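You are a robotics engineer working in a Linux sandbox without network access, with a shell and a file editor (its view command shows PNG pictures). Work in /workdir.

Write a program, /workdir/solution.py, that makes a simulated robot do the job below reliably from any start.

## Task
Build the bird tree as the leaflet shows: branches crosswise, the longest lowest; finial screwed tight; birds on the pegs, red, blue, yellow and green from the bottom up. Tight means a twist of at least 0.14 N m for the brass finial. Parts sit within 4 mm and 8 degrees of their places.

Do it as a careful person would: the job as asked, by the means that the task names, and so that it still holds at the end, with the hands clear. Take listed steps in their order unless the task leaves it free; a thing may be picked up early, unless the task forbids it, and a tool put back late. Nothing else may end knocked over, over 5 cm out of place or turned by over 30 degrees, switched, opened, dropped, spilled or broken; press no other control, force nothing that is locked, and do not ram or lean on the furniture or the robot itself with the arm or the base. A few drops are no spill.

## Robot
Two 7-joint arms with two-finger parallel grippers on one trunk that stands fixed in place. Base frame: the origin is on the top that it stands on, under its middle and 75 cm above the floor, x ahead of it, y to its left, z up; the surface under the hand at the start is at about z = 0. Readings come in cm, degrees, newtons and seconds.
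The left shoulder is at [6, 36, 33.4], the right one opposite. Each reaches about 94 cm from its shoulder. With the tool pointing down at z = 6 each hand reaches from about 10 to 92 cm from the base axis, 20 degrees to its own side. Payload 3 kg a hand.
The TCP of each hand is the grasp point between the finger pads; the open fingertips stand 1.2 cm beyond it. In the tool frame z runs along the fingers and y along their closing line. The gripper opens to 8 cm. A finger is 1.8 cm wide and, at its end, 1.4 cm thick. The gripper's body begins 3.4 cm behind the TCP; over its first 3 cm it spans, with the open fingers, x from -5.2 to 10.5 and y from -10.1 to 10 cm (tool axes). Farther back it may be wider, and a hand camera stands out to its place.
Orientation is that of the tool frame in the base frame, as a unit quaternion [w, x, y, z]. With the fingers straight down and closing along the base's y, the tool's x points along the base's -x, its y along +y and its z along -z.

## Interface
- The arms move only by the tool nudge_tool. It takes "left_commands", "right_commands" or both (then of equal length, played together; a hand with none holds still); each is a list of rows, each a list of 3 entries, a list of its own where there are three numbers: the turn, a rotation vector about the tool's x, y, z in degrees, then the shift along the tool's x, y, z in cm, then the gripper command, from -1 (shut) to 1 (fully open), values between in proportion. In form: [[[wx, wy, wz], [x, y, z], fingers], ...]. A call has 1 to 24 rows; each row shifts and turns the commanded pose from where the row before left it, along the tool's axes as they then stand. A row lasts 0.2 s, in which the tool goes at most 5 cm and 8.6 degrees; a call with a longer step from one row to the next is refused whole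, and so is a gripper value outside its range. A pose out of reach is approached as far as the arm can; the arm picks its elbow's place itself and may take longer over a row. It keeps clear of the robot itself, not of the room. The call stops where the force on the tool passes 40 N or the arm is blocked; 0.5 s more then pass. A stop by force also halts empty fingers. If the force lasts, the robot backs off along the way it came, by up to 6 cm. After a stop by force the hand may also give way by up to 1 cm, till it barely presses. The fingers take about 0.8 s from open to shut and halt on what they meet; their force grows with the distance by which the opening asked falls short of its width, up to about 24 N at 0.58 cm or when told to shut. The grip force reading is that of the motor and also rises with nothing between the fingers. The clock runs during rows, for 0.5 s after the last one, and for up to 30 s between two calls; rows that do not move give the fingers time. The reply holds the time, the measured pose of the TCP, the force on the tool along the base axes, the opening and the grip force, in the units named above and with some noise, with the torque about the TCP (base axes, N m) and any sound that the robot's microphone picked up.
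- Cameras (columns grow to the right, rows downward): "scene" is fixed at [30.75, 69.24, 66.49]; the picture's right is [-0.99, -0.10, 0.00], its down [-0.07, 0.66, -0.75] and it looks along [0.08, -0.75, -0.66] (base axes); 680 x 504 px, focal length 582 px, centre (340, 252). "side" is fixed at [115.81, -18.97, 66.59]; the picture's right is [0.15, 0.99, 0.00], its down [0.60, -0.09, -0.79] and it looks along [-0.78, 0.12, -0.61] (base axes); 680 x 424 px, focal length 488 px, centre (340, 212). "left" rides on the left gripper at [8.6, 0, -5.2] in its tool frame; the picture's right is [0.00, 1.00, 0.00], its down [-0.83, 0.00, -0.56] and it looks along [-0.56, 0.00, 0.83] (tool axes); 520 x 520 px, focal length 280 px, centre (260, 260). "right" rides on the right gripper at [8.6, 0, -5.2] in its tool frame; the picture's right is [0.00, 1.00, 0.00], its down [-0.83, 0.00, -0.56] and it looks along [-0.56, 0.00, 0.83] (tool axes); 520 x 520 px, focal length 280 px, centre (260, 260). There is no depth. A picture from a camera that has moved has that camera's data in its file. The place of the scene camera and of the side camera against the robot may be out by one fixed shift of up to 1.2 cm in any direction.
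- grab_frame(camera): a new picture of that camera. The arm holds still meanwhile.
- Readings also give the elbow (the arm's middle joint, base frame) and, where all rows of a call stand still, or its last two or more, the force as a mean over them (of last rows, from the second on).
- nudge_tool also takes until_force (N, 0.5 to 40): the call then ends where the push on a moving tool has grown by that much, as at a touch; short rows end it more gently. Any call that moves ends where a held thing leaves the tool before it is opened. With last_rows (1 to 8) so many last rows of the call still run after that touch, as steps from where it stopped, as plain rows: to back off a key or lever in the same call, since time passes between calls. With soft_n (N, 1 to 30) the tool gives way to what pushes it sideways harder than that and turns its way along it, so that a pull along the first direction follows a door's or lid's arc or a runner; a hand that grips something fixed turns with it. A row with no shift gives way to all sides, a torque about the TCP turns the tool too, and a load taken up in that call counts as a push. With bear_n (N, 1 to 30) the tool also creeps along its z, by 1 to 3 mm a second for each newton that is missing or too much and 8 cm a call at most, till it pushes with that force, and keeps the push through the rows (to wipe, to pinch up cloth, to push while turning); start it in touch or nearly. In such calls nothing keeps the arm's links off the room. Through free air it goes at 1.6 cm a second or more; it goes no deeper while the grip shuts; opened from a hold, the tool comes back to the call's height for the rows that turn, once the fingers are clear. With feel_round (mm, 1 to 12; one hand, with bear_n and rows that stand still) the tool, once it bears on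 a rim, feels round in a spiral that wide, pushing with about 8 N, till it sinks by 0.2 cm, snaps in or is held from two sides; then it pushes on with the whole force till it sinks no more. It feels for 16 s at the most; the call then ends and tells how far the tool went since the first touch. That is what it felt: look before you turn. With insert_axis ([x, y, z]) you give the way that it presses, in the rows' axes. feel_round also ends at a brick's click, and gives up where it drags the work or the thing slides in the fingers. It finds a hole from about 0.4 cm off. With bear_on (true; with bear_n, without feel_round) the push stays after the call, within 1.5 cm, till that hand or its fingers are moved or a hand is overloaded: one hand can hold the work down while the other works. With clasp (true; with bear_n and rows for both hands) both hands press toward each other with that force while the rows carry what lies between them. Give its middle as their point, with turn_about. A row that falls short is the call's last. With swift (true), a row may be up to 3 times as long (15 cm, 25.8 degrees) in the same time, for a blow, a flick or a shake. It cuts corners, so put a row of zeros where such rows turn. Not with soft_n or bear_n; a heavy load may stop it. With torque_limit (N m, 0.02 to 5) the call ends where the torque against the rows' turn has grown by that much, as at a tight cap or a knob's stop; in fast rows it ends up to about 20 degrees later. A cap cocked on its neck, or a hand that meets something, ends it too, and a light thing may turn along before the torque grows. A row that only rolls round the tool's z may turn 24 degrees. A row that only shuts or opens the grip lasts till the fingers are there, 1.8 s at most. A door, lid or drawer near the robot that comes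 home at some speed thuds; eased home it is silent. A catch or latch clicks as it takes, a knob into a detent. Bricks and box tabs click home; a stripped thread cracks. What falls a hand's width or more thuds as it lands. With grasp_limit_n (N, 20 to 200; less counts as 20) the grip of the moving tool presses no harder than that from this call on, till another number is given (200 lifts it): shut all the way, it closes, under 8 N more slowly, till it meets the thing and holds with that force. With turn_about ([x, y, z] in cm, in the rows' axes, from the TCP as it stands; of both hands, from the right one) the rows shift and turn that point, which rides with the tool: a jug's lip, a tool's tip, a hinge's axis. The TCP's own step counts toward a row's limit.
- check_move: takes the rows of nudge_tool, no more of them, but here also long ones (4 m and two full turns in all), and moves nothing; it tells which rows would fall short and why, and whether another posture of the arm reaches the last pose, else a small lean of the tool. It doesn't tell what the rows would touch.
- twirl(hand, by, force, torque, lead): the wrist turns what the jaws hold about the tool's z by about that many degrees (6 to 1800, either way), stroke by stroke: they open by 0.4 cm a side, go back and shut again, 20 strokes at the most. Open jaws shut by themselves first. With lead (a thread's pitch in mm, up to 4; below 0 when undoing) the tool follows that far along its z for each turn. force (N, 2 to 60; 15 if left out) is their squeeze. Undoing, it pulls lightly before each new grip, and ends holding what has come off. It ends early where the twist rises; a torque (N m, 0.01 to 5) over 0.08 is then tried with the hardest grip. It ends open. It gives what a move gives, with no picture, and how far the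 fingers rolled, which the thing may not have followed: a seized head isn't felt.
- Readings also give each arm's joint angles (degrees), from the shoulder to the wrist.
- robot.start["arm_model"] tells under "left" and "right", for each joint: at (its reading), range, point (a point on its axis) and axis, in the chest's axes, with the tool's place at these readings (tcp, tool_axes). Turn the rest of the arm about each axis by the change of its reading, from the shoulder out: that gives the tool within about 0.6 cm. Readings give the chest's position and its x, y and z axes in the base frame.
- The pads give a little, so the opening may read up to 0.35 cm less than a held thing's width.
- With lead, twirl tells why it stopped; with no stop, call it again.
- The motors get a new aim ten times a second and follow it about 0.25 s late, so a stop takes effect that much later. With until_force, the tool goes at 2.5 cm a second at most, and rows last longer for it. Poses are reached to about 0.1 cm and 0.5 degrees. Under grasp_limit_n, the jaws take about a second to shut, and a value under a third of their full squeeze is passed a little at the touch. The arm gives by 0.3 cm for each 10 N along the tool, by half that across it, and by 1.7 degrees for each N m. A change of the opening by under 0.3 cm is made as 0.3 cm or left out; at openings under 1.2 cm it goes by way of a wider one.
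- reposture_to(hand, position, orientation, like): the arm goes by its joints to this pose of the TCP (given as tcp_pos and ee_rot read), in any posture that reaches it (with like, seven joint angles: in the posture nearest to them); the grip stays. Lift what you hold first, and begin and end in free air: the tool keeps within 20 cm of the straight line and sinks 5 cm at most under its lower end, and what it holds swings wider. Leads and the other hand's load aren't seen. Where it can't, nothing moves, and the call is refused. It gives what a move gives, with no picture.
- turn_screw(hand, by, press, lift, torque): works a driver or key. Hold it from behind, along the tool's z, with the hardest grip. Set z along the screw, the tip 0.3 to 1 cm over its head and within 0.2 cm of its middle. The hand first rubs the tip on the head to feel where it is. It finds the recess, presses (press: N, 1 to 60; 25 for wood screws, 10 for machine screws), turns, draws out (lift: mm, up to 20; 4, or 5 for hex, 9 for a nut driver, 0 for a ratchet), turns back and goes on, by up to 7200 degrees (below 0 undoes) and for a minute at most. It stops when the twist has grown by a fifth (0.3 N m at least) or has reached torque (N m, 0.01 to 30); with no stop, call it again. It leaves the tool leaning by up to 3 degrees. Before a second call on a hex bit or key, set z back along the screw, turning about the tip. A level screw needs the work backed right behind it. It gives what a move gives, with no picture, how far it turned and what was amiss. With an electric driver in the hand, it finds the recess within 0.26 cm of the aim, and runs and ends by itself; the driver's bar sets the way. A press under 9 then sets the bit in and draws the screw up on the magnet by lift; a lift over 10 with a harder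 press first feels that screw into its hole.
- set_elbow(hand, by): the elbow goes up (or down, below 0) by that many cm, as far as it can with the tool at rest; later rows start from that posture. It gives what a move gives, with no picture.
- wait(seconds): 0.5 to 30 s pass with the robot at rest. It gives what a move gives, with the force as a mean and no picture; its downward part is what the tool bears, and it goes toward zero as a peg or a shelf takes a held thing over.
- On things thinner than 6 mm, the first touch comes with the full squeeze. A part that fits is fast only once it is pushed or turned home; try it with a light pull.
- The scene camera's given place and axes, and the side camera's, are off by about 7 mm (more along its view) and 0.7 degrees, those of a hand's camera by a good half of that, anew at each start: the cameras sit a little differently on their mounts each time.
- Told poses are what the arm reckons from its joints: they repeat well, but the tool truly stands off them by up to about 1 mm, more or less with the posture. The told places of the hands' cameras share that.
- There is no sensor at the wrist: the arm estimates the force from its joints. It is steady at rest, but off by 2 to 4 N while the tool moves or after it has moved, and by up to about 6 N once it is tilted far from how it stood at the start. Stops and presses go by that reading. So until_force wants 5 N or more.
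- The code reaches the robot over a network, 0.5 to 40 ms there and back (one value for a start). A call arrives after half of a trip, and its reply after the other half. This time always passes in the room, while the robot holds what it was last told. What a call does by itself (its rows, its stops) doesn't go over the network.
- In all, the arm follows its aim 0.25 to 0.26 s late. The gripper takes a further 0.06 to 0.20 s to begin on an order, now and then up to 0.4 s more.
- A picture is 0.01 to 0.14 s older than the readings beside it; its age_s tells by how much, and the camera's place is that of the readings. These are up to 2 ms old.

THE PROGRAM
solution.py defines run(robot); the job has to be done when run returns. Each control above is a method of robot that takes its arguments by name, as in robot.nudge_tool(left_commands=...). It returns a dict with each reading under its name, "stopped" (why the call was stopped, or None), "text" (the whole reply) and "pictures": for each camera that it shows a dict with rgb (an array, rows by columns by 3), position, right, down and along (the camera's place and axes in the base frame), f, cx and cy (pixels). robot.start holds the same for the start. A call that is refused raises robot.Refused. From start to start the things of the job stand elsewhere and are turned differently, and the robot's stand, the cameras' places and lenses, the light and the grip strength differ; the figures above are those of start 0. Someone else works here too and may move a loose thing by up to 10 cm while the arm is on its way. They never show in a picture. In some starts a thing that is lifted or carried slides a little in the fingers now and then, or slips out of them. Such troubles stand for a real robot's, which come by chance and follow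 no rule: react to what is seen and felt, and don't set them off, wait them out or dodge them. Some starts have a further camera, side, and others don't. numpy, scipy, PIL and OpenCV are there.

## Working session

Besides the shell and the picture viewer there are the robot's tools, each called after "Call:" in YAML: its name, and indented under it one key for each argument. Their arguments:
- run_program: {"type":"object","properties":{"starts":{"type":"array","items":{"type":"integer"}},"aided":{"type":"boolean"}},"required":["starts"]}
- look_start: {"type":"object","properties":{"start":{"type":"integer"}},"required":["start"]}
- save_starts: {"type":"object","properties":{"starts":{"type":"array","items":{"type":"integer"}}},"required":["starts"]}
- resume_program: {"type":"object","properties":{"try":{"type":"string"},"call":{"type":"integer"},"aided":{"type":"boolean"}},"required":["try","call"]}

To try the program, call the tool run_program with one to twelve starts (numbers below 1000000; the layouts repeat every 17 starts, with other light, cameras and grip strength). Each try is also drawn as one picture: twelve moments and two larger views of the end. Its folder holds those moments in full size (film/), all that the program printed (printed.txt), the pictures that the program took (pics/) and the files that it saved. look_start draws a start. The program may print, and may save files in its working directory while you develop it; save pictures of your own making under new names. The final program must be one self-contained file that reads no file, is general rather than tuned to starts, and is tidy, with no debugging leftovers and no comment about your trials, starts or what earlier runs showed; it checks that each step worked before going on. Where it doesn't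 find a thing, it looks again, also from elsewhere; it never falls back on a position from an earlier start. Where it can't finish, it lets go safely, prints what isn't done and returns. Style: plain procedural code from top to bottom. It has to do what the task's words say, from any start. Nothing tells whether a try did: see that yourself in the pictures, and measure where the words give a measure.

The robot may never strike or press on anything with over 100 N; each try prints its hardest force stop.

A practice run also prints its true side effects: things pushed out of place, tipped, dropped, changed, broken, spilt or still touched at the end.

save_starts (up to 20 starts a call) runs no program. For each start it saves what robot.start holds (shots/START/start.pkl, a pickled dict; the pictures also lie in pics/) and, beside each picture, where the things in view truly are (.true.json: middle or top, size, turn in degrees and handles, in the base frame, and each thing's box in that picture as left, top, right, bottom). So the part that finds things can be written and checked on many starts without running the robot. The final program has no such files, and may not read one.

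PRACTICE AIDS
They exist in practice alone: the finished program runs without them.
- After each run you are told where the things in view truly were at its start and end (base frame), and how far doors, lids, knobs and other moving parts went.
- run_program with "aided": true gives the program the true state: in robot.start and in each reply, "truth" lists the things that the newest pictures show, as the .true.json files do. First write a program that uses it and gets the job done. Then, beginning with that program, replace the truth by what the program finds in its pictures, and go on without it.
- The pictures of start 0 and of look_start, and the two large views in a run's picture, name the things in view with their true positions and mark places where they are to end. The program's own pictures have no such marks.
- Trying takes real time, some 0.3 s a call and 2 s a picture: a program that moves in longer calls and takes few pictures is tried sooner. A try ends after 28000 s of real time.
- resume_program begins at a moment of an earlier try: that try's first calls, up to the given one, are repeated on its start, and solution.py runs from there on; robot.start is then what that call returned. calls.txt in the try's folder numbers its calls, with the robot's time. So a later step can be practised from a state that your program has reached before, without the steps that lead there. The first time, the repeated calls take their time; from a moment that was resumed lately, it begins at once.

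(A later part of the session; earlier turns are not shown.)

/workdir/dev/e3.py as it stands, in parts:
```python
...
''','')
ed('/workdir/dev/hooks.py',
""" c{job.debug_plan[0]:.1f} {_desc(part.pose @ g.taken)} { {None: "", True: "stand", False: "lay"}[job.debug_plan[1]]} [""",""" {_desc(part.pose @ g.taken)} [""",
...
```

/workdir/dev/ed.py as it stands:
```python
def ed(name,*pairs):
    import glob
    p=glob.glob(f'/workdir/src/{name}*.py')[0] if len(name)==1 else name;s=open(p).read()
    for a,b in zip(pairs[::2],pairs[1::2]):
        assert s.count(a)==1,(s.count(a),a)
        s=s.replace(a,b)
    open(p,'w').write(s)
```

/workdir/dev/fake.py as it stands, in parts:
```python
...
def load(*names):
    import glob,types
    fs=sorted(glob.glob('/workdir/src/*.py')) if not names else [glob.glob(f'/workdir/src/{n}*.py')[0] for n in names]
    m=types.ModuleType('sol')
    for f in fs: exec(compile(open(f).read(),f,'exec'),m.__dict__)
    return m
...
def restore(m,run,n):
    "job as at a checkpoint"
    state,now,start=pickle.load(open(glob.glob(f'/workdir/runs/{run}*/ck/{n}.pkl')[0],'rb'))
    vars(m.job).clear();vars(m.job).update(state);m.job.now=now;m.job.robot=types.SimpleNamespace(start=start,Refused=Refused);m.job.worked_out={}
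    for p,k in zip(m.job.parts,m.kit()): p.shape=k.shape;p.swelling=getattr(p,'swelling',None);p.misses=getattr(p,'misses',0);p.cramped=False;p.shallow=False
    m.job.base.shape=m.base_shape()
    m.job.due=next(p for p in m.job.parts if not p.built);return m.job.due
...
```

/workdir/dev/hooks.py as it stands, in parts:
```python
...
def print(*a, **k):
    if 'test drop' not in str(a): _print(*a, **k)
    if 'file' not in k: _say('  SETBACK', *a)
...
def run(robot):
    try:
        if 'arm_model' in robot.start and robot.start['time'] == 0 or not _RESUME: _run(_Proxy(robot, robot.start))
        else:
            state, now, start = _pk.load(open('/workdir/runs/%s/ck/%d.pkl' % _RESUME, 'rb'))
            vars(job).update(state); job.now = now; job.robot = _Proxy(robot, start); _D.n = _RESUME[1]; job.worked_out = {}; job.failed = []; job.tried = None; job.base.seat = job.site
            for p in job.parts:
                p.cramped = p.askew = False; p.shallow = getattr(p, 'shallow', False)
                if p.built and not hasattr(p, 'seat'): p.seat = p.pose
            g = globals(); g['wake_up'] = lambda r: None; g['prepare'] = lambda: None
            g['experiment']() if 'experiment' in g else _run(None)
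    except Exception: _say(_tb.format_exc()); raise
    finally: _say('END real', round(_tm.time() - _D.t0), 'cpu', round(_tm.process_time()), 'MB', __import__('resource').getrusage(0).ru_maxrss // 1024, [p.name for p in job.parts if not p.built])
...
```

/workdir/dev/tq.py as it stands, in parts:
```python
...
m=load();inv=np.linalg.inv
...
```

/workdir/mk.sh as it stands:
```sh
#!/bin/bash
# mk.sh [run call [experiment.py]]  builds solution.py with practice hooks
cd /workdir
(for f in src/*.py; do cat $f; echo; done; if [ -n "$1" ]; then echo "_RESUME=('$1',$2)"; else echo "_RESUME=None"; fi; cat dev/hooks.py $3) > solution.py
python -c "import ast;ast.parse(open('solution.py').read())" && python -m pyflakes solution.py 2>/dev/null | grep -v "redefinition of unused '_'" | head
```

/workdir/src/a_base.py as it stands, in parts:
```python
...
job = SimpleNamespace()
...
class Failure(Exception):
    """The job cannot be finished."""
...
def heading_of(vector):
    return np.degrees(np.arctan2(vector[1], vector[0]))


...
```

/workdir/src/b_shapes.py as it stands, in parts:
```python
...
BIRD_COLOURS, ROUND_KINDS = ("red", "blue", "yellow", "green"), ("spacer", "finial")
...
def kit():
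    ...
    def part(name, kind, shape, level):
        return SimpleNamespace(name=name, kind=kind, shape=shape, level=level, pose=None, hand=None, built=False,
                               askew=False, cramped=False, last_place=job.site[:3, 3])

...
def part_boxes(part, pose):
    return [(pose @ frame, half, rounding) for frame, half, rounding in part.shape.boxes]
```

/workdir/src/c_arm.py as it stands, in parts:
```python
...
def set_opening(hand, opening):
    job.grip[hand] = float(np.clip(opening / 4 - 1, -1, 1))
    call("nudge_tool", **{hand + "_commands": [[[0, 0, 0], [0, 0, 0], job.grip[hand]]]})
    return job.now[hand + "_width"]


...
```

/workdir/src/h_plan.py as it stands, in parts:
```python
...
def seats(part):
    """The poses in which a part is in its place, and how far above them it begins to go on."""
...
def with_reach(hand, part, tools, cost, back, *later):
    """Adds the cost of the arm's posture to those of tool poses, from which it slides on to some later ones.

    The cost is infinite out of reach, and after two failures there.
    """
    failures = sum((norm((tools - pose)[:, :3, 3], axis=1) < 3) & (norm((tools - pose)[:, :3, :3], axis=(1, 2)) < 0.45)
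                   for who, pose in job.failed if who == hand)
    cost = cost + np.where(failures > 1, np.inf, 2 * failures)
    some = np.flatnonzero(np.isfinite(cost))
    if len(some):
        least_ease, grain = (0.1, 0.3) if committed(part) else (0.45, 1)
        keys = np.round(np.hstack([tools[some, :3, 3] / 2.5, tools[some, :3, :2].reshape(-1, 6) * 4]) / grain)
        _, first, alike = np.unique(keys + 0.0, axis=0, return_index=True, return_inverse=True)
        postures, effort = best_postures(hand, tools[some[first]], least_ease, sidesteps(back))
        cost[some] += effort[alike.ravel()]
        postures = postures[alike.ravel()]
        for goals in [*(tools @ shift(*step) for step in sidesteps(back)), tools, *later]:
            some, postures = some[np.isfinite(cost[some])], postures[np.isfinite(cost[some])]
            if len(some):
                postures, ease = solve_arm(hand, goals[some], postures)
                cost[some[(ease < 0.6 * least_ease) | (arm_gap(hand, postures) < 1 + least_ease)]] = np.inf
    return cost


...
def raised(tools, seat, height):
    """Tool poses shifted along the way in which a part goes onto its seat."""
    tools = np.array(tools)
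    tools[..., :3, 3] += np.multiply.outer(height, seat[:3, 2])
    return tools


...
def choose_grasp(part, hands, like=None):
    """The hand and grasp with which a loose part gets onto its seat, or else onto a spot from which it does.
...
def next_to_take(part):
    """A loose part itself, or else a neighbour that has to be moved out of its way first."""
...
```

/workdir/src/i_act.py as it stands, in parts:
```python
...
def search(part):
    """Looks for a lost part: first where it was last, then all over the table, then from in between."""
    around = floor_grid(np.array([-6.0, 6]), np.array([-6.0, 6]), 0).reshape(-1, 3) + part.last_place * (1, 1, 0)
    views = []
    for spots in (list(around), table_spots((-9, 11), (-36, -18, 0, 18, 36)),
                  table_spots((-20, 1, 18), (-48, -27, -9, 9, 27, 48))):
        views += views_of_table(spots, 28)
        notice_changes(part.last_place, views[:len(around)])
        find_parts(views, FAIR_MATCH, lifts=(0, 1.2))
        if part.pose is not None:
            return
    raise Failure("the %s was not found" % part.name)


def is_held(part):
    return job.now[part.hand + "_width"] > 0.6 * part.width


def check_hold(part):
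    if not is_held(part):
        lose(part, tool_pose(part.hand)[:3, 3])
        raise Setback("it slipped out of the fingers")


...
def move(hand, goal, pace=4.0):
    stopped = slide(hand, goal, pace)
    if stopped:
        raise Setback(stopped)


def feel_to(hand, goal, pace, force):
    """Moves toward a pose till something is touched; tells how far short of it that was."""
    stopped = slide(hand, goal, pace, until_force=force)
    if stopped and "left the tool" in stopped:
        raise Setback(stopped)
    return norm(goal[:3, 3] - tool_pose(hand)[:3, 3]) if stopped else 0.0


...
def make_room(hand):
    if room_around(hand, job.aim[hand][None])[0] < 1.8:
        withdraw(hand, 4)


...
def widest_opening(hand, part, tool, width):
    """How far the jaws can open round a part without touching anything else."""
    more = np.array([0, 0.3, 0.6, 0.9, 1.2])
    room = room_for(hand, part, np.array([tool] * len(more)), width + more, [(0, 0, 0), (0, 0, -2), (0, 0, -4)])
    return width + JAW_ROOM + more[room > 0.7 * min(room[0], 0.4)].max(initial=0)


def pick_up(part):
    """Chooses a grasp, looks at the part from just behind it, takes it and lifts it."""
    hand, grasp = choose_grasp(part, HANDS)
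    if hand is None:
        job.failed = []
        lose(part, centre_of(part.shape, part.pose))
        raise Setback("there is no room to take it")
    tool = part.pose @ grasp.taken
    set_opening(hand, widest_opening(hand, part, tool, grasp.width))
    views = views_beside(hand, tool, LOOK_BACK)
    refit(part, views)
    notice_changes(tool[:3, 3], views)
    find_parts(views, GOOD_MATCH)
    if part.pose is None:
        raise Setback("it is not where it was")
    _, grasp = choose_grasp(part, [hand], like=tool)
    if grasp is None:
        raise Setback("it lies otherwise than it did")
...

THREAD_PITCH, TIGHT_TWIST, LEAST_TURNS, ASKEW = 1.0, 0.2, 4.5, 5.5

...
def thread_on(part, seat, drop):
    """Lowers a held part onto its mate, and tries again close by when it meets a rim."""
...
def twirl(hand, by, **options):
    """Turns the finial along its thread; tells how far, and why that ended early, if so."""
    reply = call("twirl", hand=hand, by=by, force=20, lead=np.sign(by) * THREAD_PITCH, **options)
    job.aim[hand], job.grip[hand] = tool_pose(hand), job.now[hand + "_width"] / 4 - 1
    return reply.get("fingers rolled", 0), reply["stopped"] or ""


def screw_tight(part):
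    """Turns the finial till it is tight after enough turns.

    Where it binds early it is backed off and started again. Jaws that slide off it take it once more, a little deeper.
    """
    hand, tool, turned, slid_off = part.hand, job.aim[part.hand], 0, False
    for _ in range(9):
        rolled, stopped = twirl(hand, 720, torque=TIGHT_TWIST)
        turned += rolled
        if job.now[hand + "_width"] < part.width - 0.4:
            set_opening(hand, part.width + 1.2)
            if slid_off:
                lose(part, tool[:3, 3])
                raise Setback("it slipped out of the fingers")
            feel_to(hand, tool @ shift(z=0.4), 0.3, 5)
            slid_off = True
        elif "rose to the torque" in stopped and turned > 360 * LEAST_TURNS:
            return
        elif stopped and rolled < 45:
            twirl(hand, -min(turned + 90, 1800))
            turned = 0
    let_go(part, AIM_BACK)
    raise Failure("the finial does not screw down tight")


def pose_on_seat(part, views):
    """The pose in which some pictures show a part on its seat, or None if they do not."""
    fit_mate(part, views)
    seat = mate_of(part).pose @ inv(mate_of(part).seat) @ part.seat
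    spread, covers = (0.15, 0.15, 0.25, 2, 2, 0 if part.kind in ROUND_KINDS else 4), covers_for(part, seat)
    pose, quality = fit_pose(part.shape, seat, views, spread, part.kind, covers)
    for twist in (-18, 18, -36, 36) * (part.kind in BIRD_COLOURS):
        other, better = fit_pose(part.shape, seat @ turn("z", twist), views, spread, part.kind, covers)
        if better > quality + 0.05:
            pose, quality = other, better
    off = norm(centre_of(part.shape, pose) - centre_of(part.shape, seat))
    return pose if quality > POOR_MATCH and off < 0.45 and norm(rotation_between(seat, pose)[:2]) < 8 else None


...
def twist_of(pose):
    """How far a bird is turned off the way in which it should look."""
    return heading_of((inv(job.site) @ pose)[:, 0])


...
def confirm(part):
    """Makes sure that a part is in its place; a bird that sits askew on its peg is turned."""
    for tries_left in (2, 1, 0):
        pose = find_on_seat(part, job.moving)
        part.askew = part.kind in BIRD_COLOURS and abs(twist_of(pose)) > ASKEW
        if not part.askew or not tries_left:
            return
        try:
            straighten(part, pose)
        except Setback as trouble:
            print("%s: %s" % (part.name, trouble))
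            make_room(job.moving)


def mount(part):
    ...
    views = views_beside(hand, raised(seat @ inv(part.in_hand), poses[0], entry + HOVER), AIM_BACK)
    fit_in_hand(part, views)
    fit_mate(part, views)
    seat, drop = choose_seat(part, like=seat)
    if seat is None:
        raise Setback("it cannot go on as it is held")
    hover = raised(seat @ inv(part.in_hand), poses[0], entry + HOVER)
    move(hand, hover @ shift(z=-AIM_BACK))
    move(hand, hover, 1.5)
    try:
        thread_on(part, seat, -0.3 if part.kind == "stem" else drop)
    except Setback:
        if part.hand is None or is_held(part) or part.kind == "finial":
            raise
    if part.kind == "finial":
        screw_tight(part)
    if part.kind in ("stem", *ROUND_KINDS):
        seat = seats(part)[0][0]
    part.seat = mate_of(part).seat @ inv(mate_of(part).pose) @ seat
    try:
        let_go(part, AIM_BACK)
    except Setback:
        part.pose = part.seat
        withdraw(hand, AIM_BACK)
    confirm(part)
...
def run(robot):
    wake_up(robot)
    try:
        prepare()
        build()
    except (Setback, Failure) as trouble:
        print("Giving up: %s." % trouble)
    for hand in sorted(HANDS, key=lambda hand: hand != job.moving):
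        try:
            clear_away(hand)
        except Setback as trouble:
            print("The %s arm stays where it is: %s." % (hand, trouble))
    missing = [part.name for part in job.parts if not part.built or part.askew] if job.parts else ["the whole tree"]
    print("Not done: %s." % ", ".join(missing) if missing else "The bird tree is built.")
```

```bash
cd /workdir && grep -E "twirl|screw_tight" -B1 runs/048_start141/log.txt runs/035_start91/log.txt | cut -c1-220; ls runs/048_start134 runs/048_start134/film | head -60; grep -n "53[0-5]" runs/048_start134/printed.txt | head; cat runs/048_start134/printed.txt | tail -20 | cut -c1-600
```

```text
runs/048_start141/log.txt-[404 548s]   in hand q0.71 w2.4 d[ 0.04  0.   -0.  ] r[-0.17 -0.41  0.22] 
runs/048_start141/log.txt:[404 548s]   screw_tight
runs/048_start141/log.txt:[405 548s]    twirl 720 None 23.04 [52.3, -17.15, 22.91] 3.84
runs/048_start141/log.txt:[405 548s]    ! twirl  ['fingers rolled: 720.0']
runs/048_start141/log.txt:[406 599s]    twirl 720 None 22.91 [52.31, -17.16, 22.71] 3.84
runs/048_start141/log.txt:[406 599s]    ! twirl  ['fingers rolled: 720.0']
runs/048_start141/log.txt:[407 651s]    twirl 720 None 22.71 [52.38, -17.1, 22.57] 3.84
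runs/048_start141/log.txt:[407 651s]    ! twirl  ['fingers rolled: 720.0']
runs/048_start141/log.txt:[408 701s]    twirl 720 None 22.57 [52.54, -17.18, 22.74] 3.84
runs/048_start141/log.txt:[408 701s]    ! twirl  ['fingers rolled: 581.0']
runs/048_start141/log.txt:[409 761s]    twirl 720 the twist at the wrist rose to the torque asked for 22.74 [52.45, -17.15, 22.73] 3.88
runs/048_start141/log.txt:[409 761s]    ! twirl the twist at the wrist rose to the torque asked for ['fingers rolled: 422.0', 'stopped: the twist at the wrist rose to the torque asked for']
runs/048_start141/log.txt:[409 831s]   screw_tight done None [ 52.45 -17.15  22.73]
--
runs/035_start91/log.txt-[330 491s]   feel (-0.1 -0.0 22.8 h-105 t-1 r0) short 0.63 off [0.06 0.01 0.63] F [-0.1, 0.3, 1.7] w2.37
runs/035_start91/log.txt:[330 491s]   screw_tight
runs/035_start91/log.txt:[331 491s]    twirl 720 None 23.38 [52.57, -16.96, 23.16] 3.81
runs/035_start91/log.txt:[331 491s]    ! twirl  ['fingers rolled: 720.0']
runs/035_start91/log.txt:[332 541s]    twirl 720 None 23.16 [52.62, -16.89, 23.0] 3.81
runs/035_start91/log.txt:[332 541s]    ! twirl  ['fingers rolled: 720.0']
runs/035_start91/log.txt:[333 592s]    twirl 720 None 23.0 [52.49, -16.94, 22.8] 3.85
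runs/035_start91/log.txt:[333 592s]    ! twirl  ['fingers rolled: 720.0']
runs/035_start91/log.txt:[334 642s]    twirl 720 None 22.8 [52.49, -16.98, 22.84] 3.81
runs/035_start91/log.txt:[334 642s]    ! twirl  ['fingers rolled: 720.0']
runs/035_start91/log.txt:[335 703s]    twirl 720 None 22.84 [52.53, -16.96, 22.87] 3.81
runs/035_start91/log.txt:[335 703s]    ! twirl  ['fingers rolled: 720.0']
runs/035_start91/log.txt:[336 763s]    twirl 720 the twist at the wrist rose to the torque asked for 22.87 [52.46, -16.98, 22.8] 3.77
runs/035_start91/log.txt:[336 763s]    ! twirl the twist at the wrist rose to the torque asked for ['fingers rolled: 179.0', 'stopped: the twist at the wrist rose to the torque asked for']
runs/035_start91/log.txt:[336 799s]   screw_tight done None [ 52.46 -16.98  22.8 ]
runs/048_start134:
calls.txt
ck
film
film.png
fits
log.txt
ov
pics
printed.txt
solution.py

runs/048_start134/film:
00_0s.png
01_34s.png
02_60s.png
03_126s.png
04_176s.png
05_220s.png
06_310s.png
07_387s.png
08_537s.png
09_782s.png
10_925s.png
11_1063s.png
12 cm branch: it lies otherwise than it did
finial: stopped (right hand): the held thing left the tool; the commanded pose is now the measured one
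finial: it slipped out of the fingers
Giving up: the finial was not found.
Not done: finial, first red bird, second red bird, first blue bird, second blue bird, first yellow bird, second yellow bird, first green bird, second green bird.
```

```bash
cd /workdir && cp -r src dev/src_bak8 && cat dev/ed.py && ls runs/048_start134/pics | tail -45 | head -30 && python - <<'E'
import json,glob
for f in sorted(glob.glob('/workdir/runs/048_start134/pics/*.json'))[-40:]:
    j=json.load(open(f)); print(f.split('/')[-1], j.get('position'), j.get('along'))
E
```

```text
def ed(name,*pairs):
    import glob
    p=glob.glob(f'/workdir/src/{name}*.py')[0] if len(name)==1 else name;s=open(p).read()
    for a,b in zip(pairs[::2],pairs[1::2]):
        assert s.count(a)==1,(s.count(a),a)
        s=s.replace(a,b)
    open(p,'w').write(s)
573_right.png
578_right.json
578_right.png
586_right.json
586_right.png
588_right.json
588_right.png
593_right.json
593_right.png
600_left.json
600_left.png
603_left.json
603_left.png
607_left.json
607_left.png
609_left.json
609_left.png
612_left.json
612_left.png
614_left.json
614_left.png
617_right.json
617_right.png
619_right.json
619_right.png
624_right.json
624_right.png
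627_right.json
627_right.png
633_right.json
501_right.json [49.18, -3.22, 27.97] [0.0001, 0.2452, -0.9694]
503_right.json [61.23, -3.09, 28.02] [-0.0001, 0.2451, -0.9695]
506_right.json [60.92, -4.73, 15.13] [-0.1426, 0.5419, -0.8283]
508_right.json [54.81, -6.36, 15.22] [-0.1417, 0.5419, -0.8285]
514_right.json [57.86, -5.49, 11.2] [-0.1424, 0.5416, -0.8285]
518_right.json [53.05, -25.33, 34.46] [0.1572, 0.5219, -0.8383]
520_right.json [46.95, -23.78, 34.48] [0.1582, 0.5222, -0.838]
525_right.json [50.01, -25.04, 28.74] [0.1575, 0.5288, -0.834]
542_right.json [46.38, -22.76, 28.04] [0.1233, -0.2116, -0.9696]
547_right.json [46.41, -10.69, 28.08] [0.1223, 0.21, -0.97]
551_right.json [58.38, -22.64, 28.01] [0.2129, 0.1207, -0.9696]
554_right.json [58.41, -10.84, 27.93] [0.121, 0.211, -0.97]
560_left.json [43.43, 0.99, 28.06] [0.0002, -0.2464, -0.9692]
562_left.json [43.47, 19.02, 28.02] [0.1245, -0.21, -0.9697]
565_left.json [63.49, 0.99, 27.97] [-0.1288, -0.2134, -0.9684]
567_left.json [63.46, 19.1, 28.03] [-0.0009, -0.2452, -0.9695]
571_right.json [43.27, -53.05, 27.99] [0.213, 0.1211, -0.9695]
573_right.json [43.33, -35.09, 28.01] [0.2138, 0.1215, -0.9692]
578_right.json [43.25, -17.02, 28.06] [-0.0, 0.2429, -0.9701]
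586_right.json [63.34, -52.88, 28.07] [0.2122, 0.1193, -0.9699]
588_right.json [63.33, -34.83, 28.07] [0.1233, 0.2116, -0.9695]
593_right.json [63.23, -17.02, 28.05] [0.0023, 0.2434, -0.9699]
600_left.json [32.56, -26.1, 27.96] [0.2098, 0.1229, -0.97]
603_left.json [32.52, -8.04, 28.02] [0.2468, 0.0009, -0.969]
607_left.json [53.5, 9.88, 28.04] [0.2415, -0.0026, -0.9704]
609_left.json [53.31, 30.91, 28.04] [0.2473, 0.0002, -0.969]
612_left.json [70.48, 9.98, 27.97] [-0.0018, -0.2476, -0.9688]
614_left.json [70.42, 31.13, 27.96] [0.1245, -0.2124, -0.9692]
617_right.json [32.33, -64.91, 28.03] [0.2466, -0.0042, -0.9692]
619_right.json [32.28, -44.14, 27.99] [0.2474, 0.0006, -0.9689]
624_right.json [32.25, 9.92, 28.01] [0.2112, 0.1239, -0.9696]
627_right.json [32.33, 30.97, 28.0] [0.2098, -0.125, -0.9697]
633_right.json [53.23, -64.99, 28.04] [0.2144, -0.1208, -0.9693]
635_right.json [53.33, -44.13, 28.06] [0.21, 0.1199, -0.9703]
638_right.json [53.26, -26.04, 28.02] [0.2463, -0.001, -0.9692]
643_right.json [53.28, -8.04, 28.04] [0.1199, 0.2113, -0.9701]
647_right.json [70.23, -65.01, 28.02] [0.1242, 0.2167, -0.9684]
649_right.json [70.3, -44.11, 28.04] [0.1233, 0.2137, -0.9691]
652_right.json [70.31, -26.05, 28.02] [0.0024, 0.2439, -0.9698]
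655_right.json [70.28, -8.1, 27.97] [-0.123, 0.2096, -0.9701]
```

```bash
cd /workdir/dev && cat > e1.py <<'E'
from ed import ed
s=open('/workdir/src/i_act.py').read()
a=s.index('def screw_tight'); b=s.index('def pose_on_seat')
ed('i', s[a:b], '''def reach_round(part):
    """Brings the open jaws low round the finial on the stem, where they have the best hold."""
    hand, seat = part.hand, seats(part)[0][0]
    set_opening(hand, part.width + 1.4)
    feel_to(hand, raised(job.aim[hand], seat, LOW_HOLD - (inv(seat) @ job.aim[hand])[2, 3]), 0.3, 5)


def screw_tight(part):
    """Turns the finial till it is tight after enough turns; tells whether that was felt.

    Where it binds early it is backed off and started again. Jaws that keep sliding round it ask for less twist.
    """
    hand, turned = part.hand, 0
    for _ in range(10):
        if abs(job.now[hand + "_width"] - part.width) > 0.4:
            reach_round(part)
        rolled, stopped = twirl(hand, 720, torque=AMPLE_TWIST if turned < 360 * MOST_TURNS else ENOUGH_TWIST)
        turned += rolled
        if "rose to the torque" in stopped and turned > 360 * LEAST_TURNS:
            return True
        if stopped and rolled < 45:
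            check_hold(part)
            twirl(hand, -min(turned + 90, 1800))
            turned = 0
    return False


''',
'THREAD_PITCH, TIGHT_TWIST, LEAST_TURNS, ASKEW = 1.0, 0.2, 4.5, 5.5',
'THREAD_PITCH, LEAST_TURNS, MOST_TURNS, AMPLE_TWIST, ENOUGH_TWIST = 1.0, 4.5, 8.5, 0.2, 0.17\nLOW_HOLD, ASKEW = 1.5, 5.5',
'''        part.askew = part.kind in BIRD_COLOURS and abs(twist_of(pose)) > ASKEW
        if not part.askew or not tries_left:
            return
''','''        if part.kind not in BIRD_COLOURS:
            return
        part.amiss = abs(twist_of(pose)) > ASKEW
        if not part.amiss or not tries_left:
            return
''',
'''    move(hand, hover, 1.5)
    try:
        thread_on(part, seat, -0.3 if part.kind == "stem" else drop)
    except Setback:
        if part.hand is None or is_held(part) or part.kind == "finial":
            raise
    if part.kind == "finial":
        screw_tight(part)
''','''    try:
        move(hand, hover, 1.5)
        thread_on(part, seat, -0.3 if part.kind == "stem" else drop)
    except Setback:
        if part.hand is None or is_held(part):  # What slips out here may well have dropped into its place.
            raise
    if part.kind == "finial":
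        part.amiss = not screw_tight(part)
''',
'not part.built or part.askew','not part.built or part.amiss',
'''    """Looks for a lost part: first where it was last, then all over the table, then from in between."""
''','''    """Looks for a lost part: first where it was last, then all over the table, then from in between.

    Meanwhile the arms keep off its seat, where it may have stuck.
    """
    job.unseen = [box for seat in seats(part)[0][:2] for box in part_boxes(part, seat)]
    make_room(job.moving)
''',
'''        if part.pose is not None:
            return
    raise Failure("the %s was not found"''','''        if part.pose is not None:
            job.unseen = []
            return
    raise Failure("the %s was not found"''',
'''    tool = part.pose @ grasp.taken
    opening = widest_opening(hand, part, tool, grasp.width)
''','''    tool = part.pose @ grasp.taken
    job.tried, opening = (hand, tool), widest_opening(hand, part, tool, grasp.width)
''')
ed('b','askew=False','amiss=False')
ed('h','''    The cost is infinite out of reach, and after two failures there.
    """
    failures = sum((norm((tools - pose)[:, :3, 3], axis=1) < 3) & (norm((tools - pose)[:, :3, :3], axis=(1, 2)) < 0.45)
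                   for who, pose in job.failed if who == hand)
    cost = cost + np.where(failures > 1, np.inf, 2 * failures)
''','''    The cost is higher near a failure, most of all just there, and infinite after two failures or out of reach.
    """
    offsets = tools - np.array([pose for who, pose in job.failed if who == hand]).reshape(-1, 1, 4, 4)
    apart = np.maximum(norm(offsets[..., :3, 3], axis=2) / 3, norm(offsets[..., :3, :3], axis=(2, 3)) / 0.45)
    cost = cost + np.where((apart < 1).sum(0) > 1, np.inf, (2 * (apart < 1) + 3 * (apart < 0.2)).sum(0))
''')
ed('/workdir/dev/hooks.py','p.cramped = p.askew = False','p.cramped = p.amiss = False')
E
PYTHONPATH=. python e1.py && cd .. && grep -n "askew\|TIGHT_TWIST" src/*.py dev/hooks.py; awk 'length>120{print FILENAME": "FNR}' src/*.py; ls runs/048_start134/ck runs/048_start136/ck runs/048_start141/ck | tr '\n' ' '
```

```text
src/i_act.py:443:    """Makes sure that a part is in its place; a bird that sits askew on its peg is turned."""
runs/048_start134/ck: 114.pkl 129.pkl 152.pkl 165.pkl 189.pkl 202.pkl 223.pkl 243.pkl 256.pkl 279.pkl 293.pkl 322.pkl 335.pkl 356.pkl 367.pkl 386.pkl 403.pkl 426.pkl 439.pkl 468.pkl 74.pkl 87.pkl  runs/048_start136/ck: 1006.pkl 1029.pkl 116.pkl 127.pkl 151.pkl 164.pkl 183.pkl 197.pkl 220.pkl 233.pkl 255.pkl 269.pkl 294.pkl 309.pkl 330.pkl 343.pkl 369.pkl 382.pkl 409.pkl 426.pkl 450.pkl 466.pkl 481.pkl 502.pkl 518.pkl 535.pkl 559.pkl 576.pkl 600.pkl 617.pkl 642.pkl 670.pkl 83.pkl 875.pkl 894.pkl 914.pkl 927.pkl 948.pkl 95.pkl 961.pkl 988.pkl  runs/048_start141/ck: 111.pkl 122.pkl 143.pkl 156.pkl 180.pkl 192.pkl 214.pkl 227.pkl 249.pkl 260.pkl 283.pkl 295.pkl 318.pkl 329.pkl 350.pkl 361.pkl 382.pkl 393.pkl 418.pkl 432.pkl 455.pkl 468.pkl 492.pkl 512.pkl 527.pkl 555.pkl 570.pkl 577.pkl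 596.pkl 622.pkl 637.pkl 664.pkl 677.pkl 701.pkl 715.pkl 74.pkl 740.pkl 755.pkl 776.pkl 87.pkl 
```

```bash
cd /workdir/dev && cat > e2.py <<'E'
from ed import ed
ed('i','''        if "rose to the torque" in stopped and turned > 360 * LEAST_TURNS:
            return True
        if stopped and rolled < 45:
            check_hold(part)
''','''        if rolled < 45 or "shut on nothing" not in stopped:  # Else the jaws may only have slid off it.
            check_hold(part)
        if "rose to the torque" in stopped and turned > 360 * LEAST_TURNS:
            return True
        if stopped and rolled < 45:
''')
E
PYTHONPATH=. python e2.py && cd .. && ./mk.sh && cat dev/t_way.py | head -30; ls dev/*.py | tr '\n' ' '; cat dev/fake.py | head -60
```

```text
from tq import *
import glob,re
def way_of(run,n):
    p=restore(m,run,n);J=m.job;h=p.hand
    seat,drop=m.choose_seat(p)
    if seat is None:
        tool,up=m.choose_stopover(p);steps=[(0,0,-4)]
    else:
        poses,entry=m.seats(p);tool=m.raised(seat@inv(p.in_hand),poses[0],entry+m.HOVER);steps=m.sidesteps(m.AIM_BACK)
    end,cost=m.best_postures(h,tool[None],0,steps);goal=tool@m.shift(*steps[0]);end=m.solve_arm(h,goal[None],end)[0][0]
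    way=m.find_way(h,m.posture(h),end,1.8)
    if way is None: way=m.find_way(h,m.posture(h),end,0.9)
    out=[];a=m.posture(h)
    for b in way:
        out.append((inv(J.site)@m.arm_axes(h,np.linspace(a,b,7))[2])[:,:3,3]);a=b
    return p,out
if __name__=='__main__':
    p,out=way_of(sys.argv[1],int(sys.argv[2]))
    for o in out: print(o.round(0).tolist())
dev/cal0.py dev/d1.py dev/d10.py dev/d11.py dev/d12.py dev/d13.py dev/d14.py dev/d15.py dev/d16.py dev/d17.py dev/d18.py dev/d19.py dev/d2.py dev/d20.py dev/d21.py dev/d22.py dev/d23.py dev/d24.py dev/d3.py dev/d4.py dev/d5.py dev/d6.py dev/d7.py dev/d8.py dev/d9.py dev/e1.py dev/e2.py dev/e3.py dev/e4.py dev/e5.py dev/e6.py dev/ed.py dev/fake.py dev/hooks.py dev/kin.py dev/leaf.py dev/m1.py dev/m2.py dev/m3.py dev/m4.py dev/mc.py dev/mont.py dev/orth2.py dev/ortho.py dev/ov.py dev/p1.py dev/reg.py dev/shapefit.py dev/sm.py dev/solution_020.py dev/solution_023.py dev/t.py dev/t1.py dev/t2.py dev/t3.py dev/t4.py dev/t_b0.py dev/t_b1.py dev/t_b2.py dev/t_bulge.py dev/t_j1.py dev/t_lean.py dev/t_meet.py dev/t_post.py dev/t_post2.py dev/t_ref.py dev/t_refits.py dev/t_rim.py dev/t_rim2.py dev/t_s104.py dev/t_seat.py dev/t_tw.py dev/t_tw2.py dev/t_tw3.py dev/t_way.py dev/tp.py dev/tq.py dev/tr.py dev/x1.py dev/x_drop.py dev/x_feel.py dev/x_flip.py dev/x_lean.py dev/x_lean2.py dev/x_leg.py dev/x_lost.py dev/x_one.py dev/x_trap.py dev/x_txt.py dev/xlib.py import pickle,sys,importlib.util,subprocess,numpy as np
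class Refused(Exception): pass
class Fake:
    Refused=Refused
    def __init__(s,i): s.start=pickle.load(open(f'/workdir/shots/{i}/start.pkl','rb'))
def load(*names):
    import glob,types
    fs=sorted(glob.glob('/workdir/src/*.py')) if not names else [glob.glob(f'/workdir/src/{n}*.py')[0] for n in names]
    m=types.ModuleType('sol')
    for f in fs: exec(compile(open(f).read(),f,'exec'),m.__dict__)
    return m
import glob,types
def data(i,m):
    "loads survey data of start i into module m's job; returns dict of view lists"
    f=sorted(glob.glob(f'/workdir/runs/*_start{i}/data.pkl'))[-1]
    D=pickle.load(open(f,'rb'));r=Fake(i%17);m.wake_up(r);m.job.site=D.pop('site')
    for k in D: D[k]=[types.SimpleNamespace(**{**v,'rgb':v['rgb'].astype(np.float32),'kinds':{}}) for v in D[k]]
    for vs in D.values():
        for v in vs:
            if v.camera in m.HANDS:
                t=v.told@np.linalg.inv(m.CAMERA_MOUNT);t[:3,3]=v.tool[:3,3];v.tool=t;v.told=t@m.CAMERA_MOUNT;v.opening=8.0
    return D
import cv2
from PIL import Image
def logviews(m,run):
    out=[]
    for tag,cam,r in pickle.load(open(f'/workdir/runs/{run}/log.pkl','rb')):
        p=r['pictures'][cam];R=np.stack([p['right'],p['down'],p['along']],1)@m.CAMERA_MOUNT[:3,:3].T
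        m.job.now[cam+'_tcp_pos']=p['position']-R@m.CAMERA_MOUNT[:3,3]-{'left':np.array([.08,-.055,0]),'right':np.array([-.07,-.06,.03])}.get(cam,0)
        v=m.as_view(cam,r['pictures'][cam]);v.tag=tag;out.append(v)
    return out
def overlay(m,shape,seen,v,size=300,half=None,covers=(),centre=None):
    c=m.apply(seen,(shape.corners.mean(0) if centre is None else np.array(centre))[None])[0]
    if half is None: half=np.linalg.norm(shape.corners-shape.corners.mean(0),axis=1).max()*1.25
    x=m.project(v,c[None],np.eye(4))[0];w=half/max(c[2],1)*v.focal;k=size/2/w
    A=np.array([[k,0,size/2-k*x[0]],[0,k,size/2-k*x[1]]])
    im=cv2.warpAffine(v.rgb,A,(size,size),flags=cv2.INTER_CUBIC);im=(255*(np.clip(im,0,255)/255)**.75).astype(np.uint8)
    p,n,wt,o=m.visible_edges(shape,v,seen,covers)
    for q,oo in zip(m.project(v,p,np.linalg.inv(seen))@A[:,:2].T+A[:,2],o):
        cv2.circle(im,tuple(int(a) for a in np.rint(q*8)),5,(0,255,255) if oo else (255,0,255),-1,cv2.LINE_AA,3)
    return im
def show(ims,cols,f='/workdir/dev/o.png'):
    ims=list(ims)
    while len(ims)%cols: ims.append(ims[0]*0)
    Image.fromarray(np.vstack([np.hstack(ims[i:i+cols]) for i in range(0,len(ims),cols)])).save(f)
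import json
def truth(i):
    T={}
    for f in glob.glob(f'/workdir/shots/{i%17}/pics/*.true.json'):
        for t in json.load(open(f))['things']: T[(t['name'],tuple(t['centre']))]=t
    return list(T.values())
STARTS=[1,13,0,4,7,10,11,12]
def surveyed(i,m):
    "sets m.job up as after get_bearings; returns the views"
    fs=sorted(glob.glob(f'/workdir/runs/*_start{i}/data2.pkl'))
    if fs:
        D=pickle.load(open(fs[-1],'rb'));m.wake_up(Fake(i%17))
        for k in ('site','lens','cast','leaflet'): setattr(m.job,k,D[k])
        return [types.SimpleNamespace(**{**v,'rgb':v['rgb'].astype(np.float32),'kinds':{}}) for v in D['views']]
    D=data(i,m)
```

```bash
cd /workdir/dev && cat tq.py | head -40 && cat > t_136.py <<'E'
from tq import *
p=restore(m,'048_start136',670);J=m.job;J.due=p;J.failed=[];J.worked_out={}
print(p.name)
def desc(T):
    T=inv(J.site)@T
    return f"({T[0,3]:.1f} {T[1,3]:.1f} {T[2,3]:.1f} h{m.heading_of(np.cross(T[:3,1],[0,0,-1])):.0f} t{np.degrees(np.arctan2(-T[2,0],-T[2,2])):.0f} r{np.degrees(np.arcsin(T[2,1])):.0f})"
for k in range(5):
    q=m.next_to_take(p);h,g=m.choose_grasp(q,m.HANDS)
    print(q.name,p.cramped,h,None if h is None else desc(q.pose@g.taken))
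    if h is None: break
    J.failed.append((h,q.pose@g.taken))
E
OMP_NUM_THREADS=1 python t_136.py
```

```text
import sys,time,os,pickle;sys.path.insert(0,'/workdir/dev')
from fake import *
np.set_printoptions(precision=2,suppress=True,linewidth=170)
m=load();inv=np.linalg.inv
def setup(i,upto):
    m.wake_up(Fake(i%17));J=m.job;J.site,J.leaflet,poses=pickle.load(open(f'/workdir/dev/survey{i}.pkl','rb'));J.parts=m.kit();J.ground+=m.furniture(J.site)
    J.base=m.SimpleNamespace(pose=J.site);J.worked_out={}
    for h in m.HANDS: J.now[h+'_joint angles']=J.rest[h]
    for p,P in zip(J.parts,poses): p.pose=P
    for p in J.parts[:upto]: p.pose=m.seats(p)[0][0];p.built=True
    return J.parts[upto]
if __name__=='__main__':
  for i,k in [(1,0),(1,9),(1,14),(13,12),(13,15),(13,17)]:
    p=setup(i,k);g=m.grasps_of(p);print(i,p.name,len(g),(inv(m.job.site)@p.pose)[:3,3],p.pose[:3,3])
    for h in m.HANDS:
        T=p.pose@g.taken;d=T[:,2,2]<-.45
        r0=m.room_for(h,p,T[d],g.width[d],[(0,0,0)]);r=m.room_for(h,p,T[d],g.width[d],m.way_out(7))
        c=m.ground_costs(h,p,T,g.width);mc=m.mount_costs(h,p,g.held,g.width)[0].min(1)
        print('  ',h,d.sum(),(r0>0).sum(),(r>0).sum(),np.isfinite(c).sum(),'mount',np.isfinite(mc).sum(),'both',np.isfinite(mc+c).sum())
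    print('  spots',[m.apply(inv(m.job.site),s[None])[0,:2] for s in m.free_spots(p)])
  D=data(13,m)
  for h in m.HANDS: m.calibrate(h,D['base_'+h]);m.calibrate(h,[v for v in D['base_'+h]+D['table']+D['over'] if v.camera==h])
  P=pickle.load(open(f'/workdir/dev/survey13.pkl','rb'))[2][0];sh=m.stem_shape()
  show([overlay(m,sh,inv(m.eye_of(v))@P,v,300,half=4,centre=(0,0,z)) for v in m.best_views(m.centre_of(sh,P),D['table']+D['base_right']) for z in (1,19)],6)
first yellow bird
first yellow bird True right (-15.6 36.1 1.8 h160 t-37 r0)
first yellow bird True right (-15.6 36.1 1.8 h152 t-38 r0)
first yellow bird True None None
```

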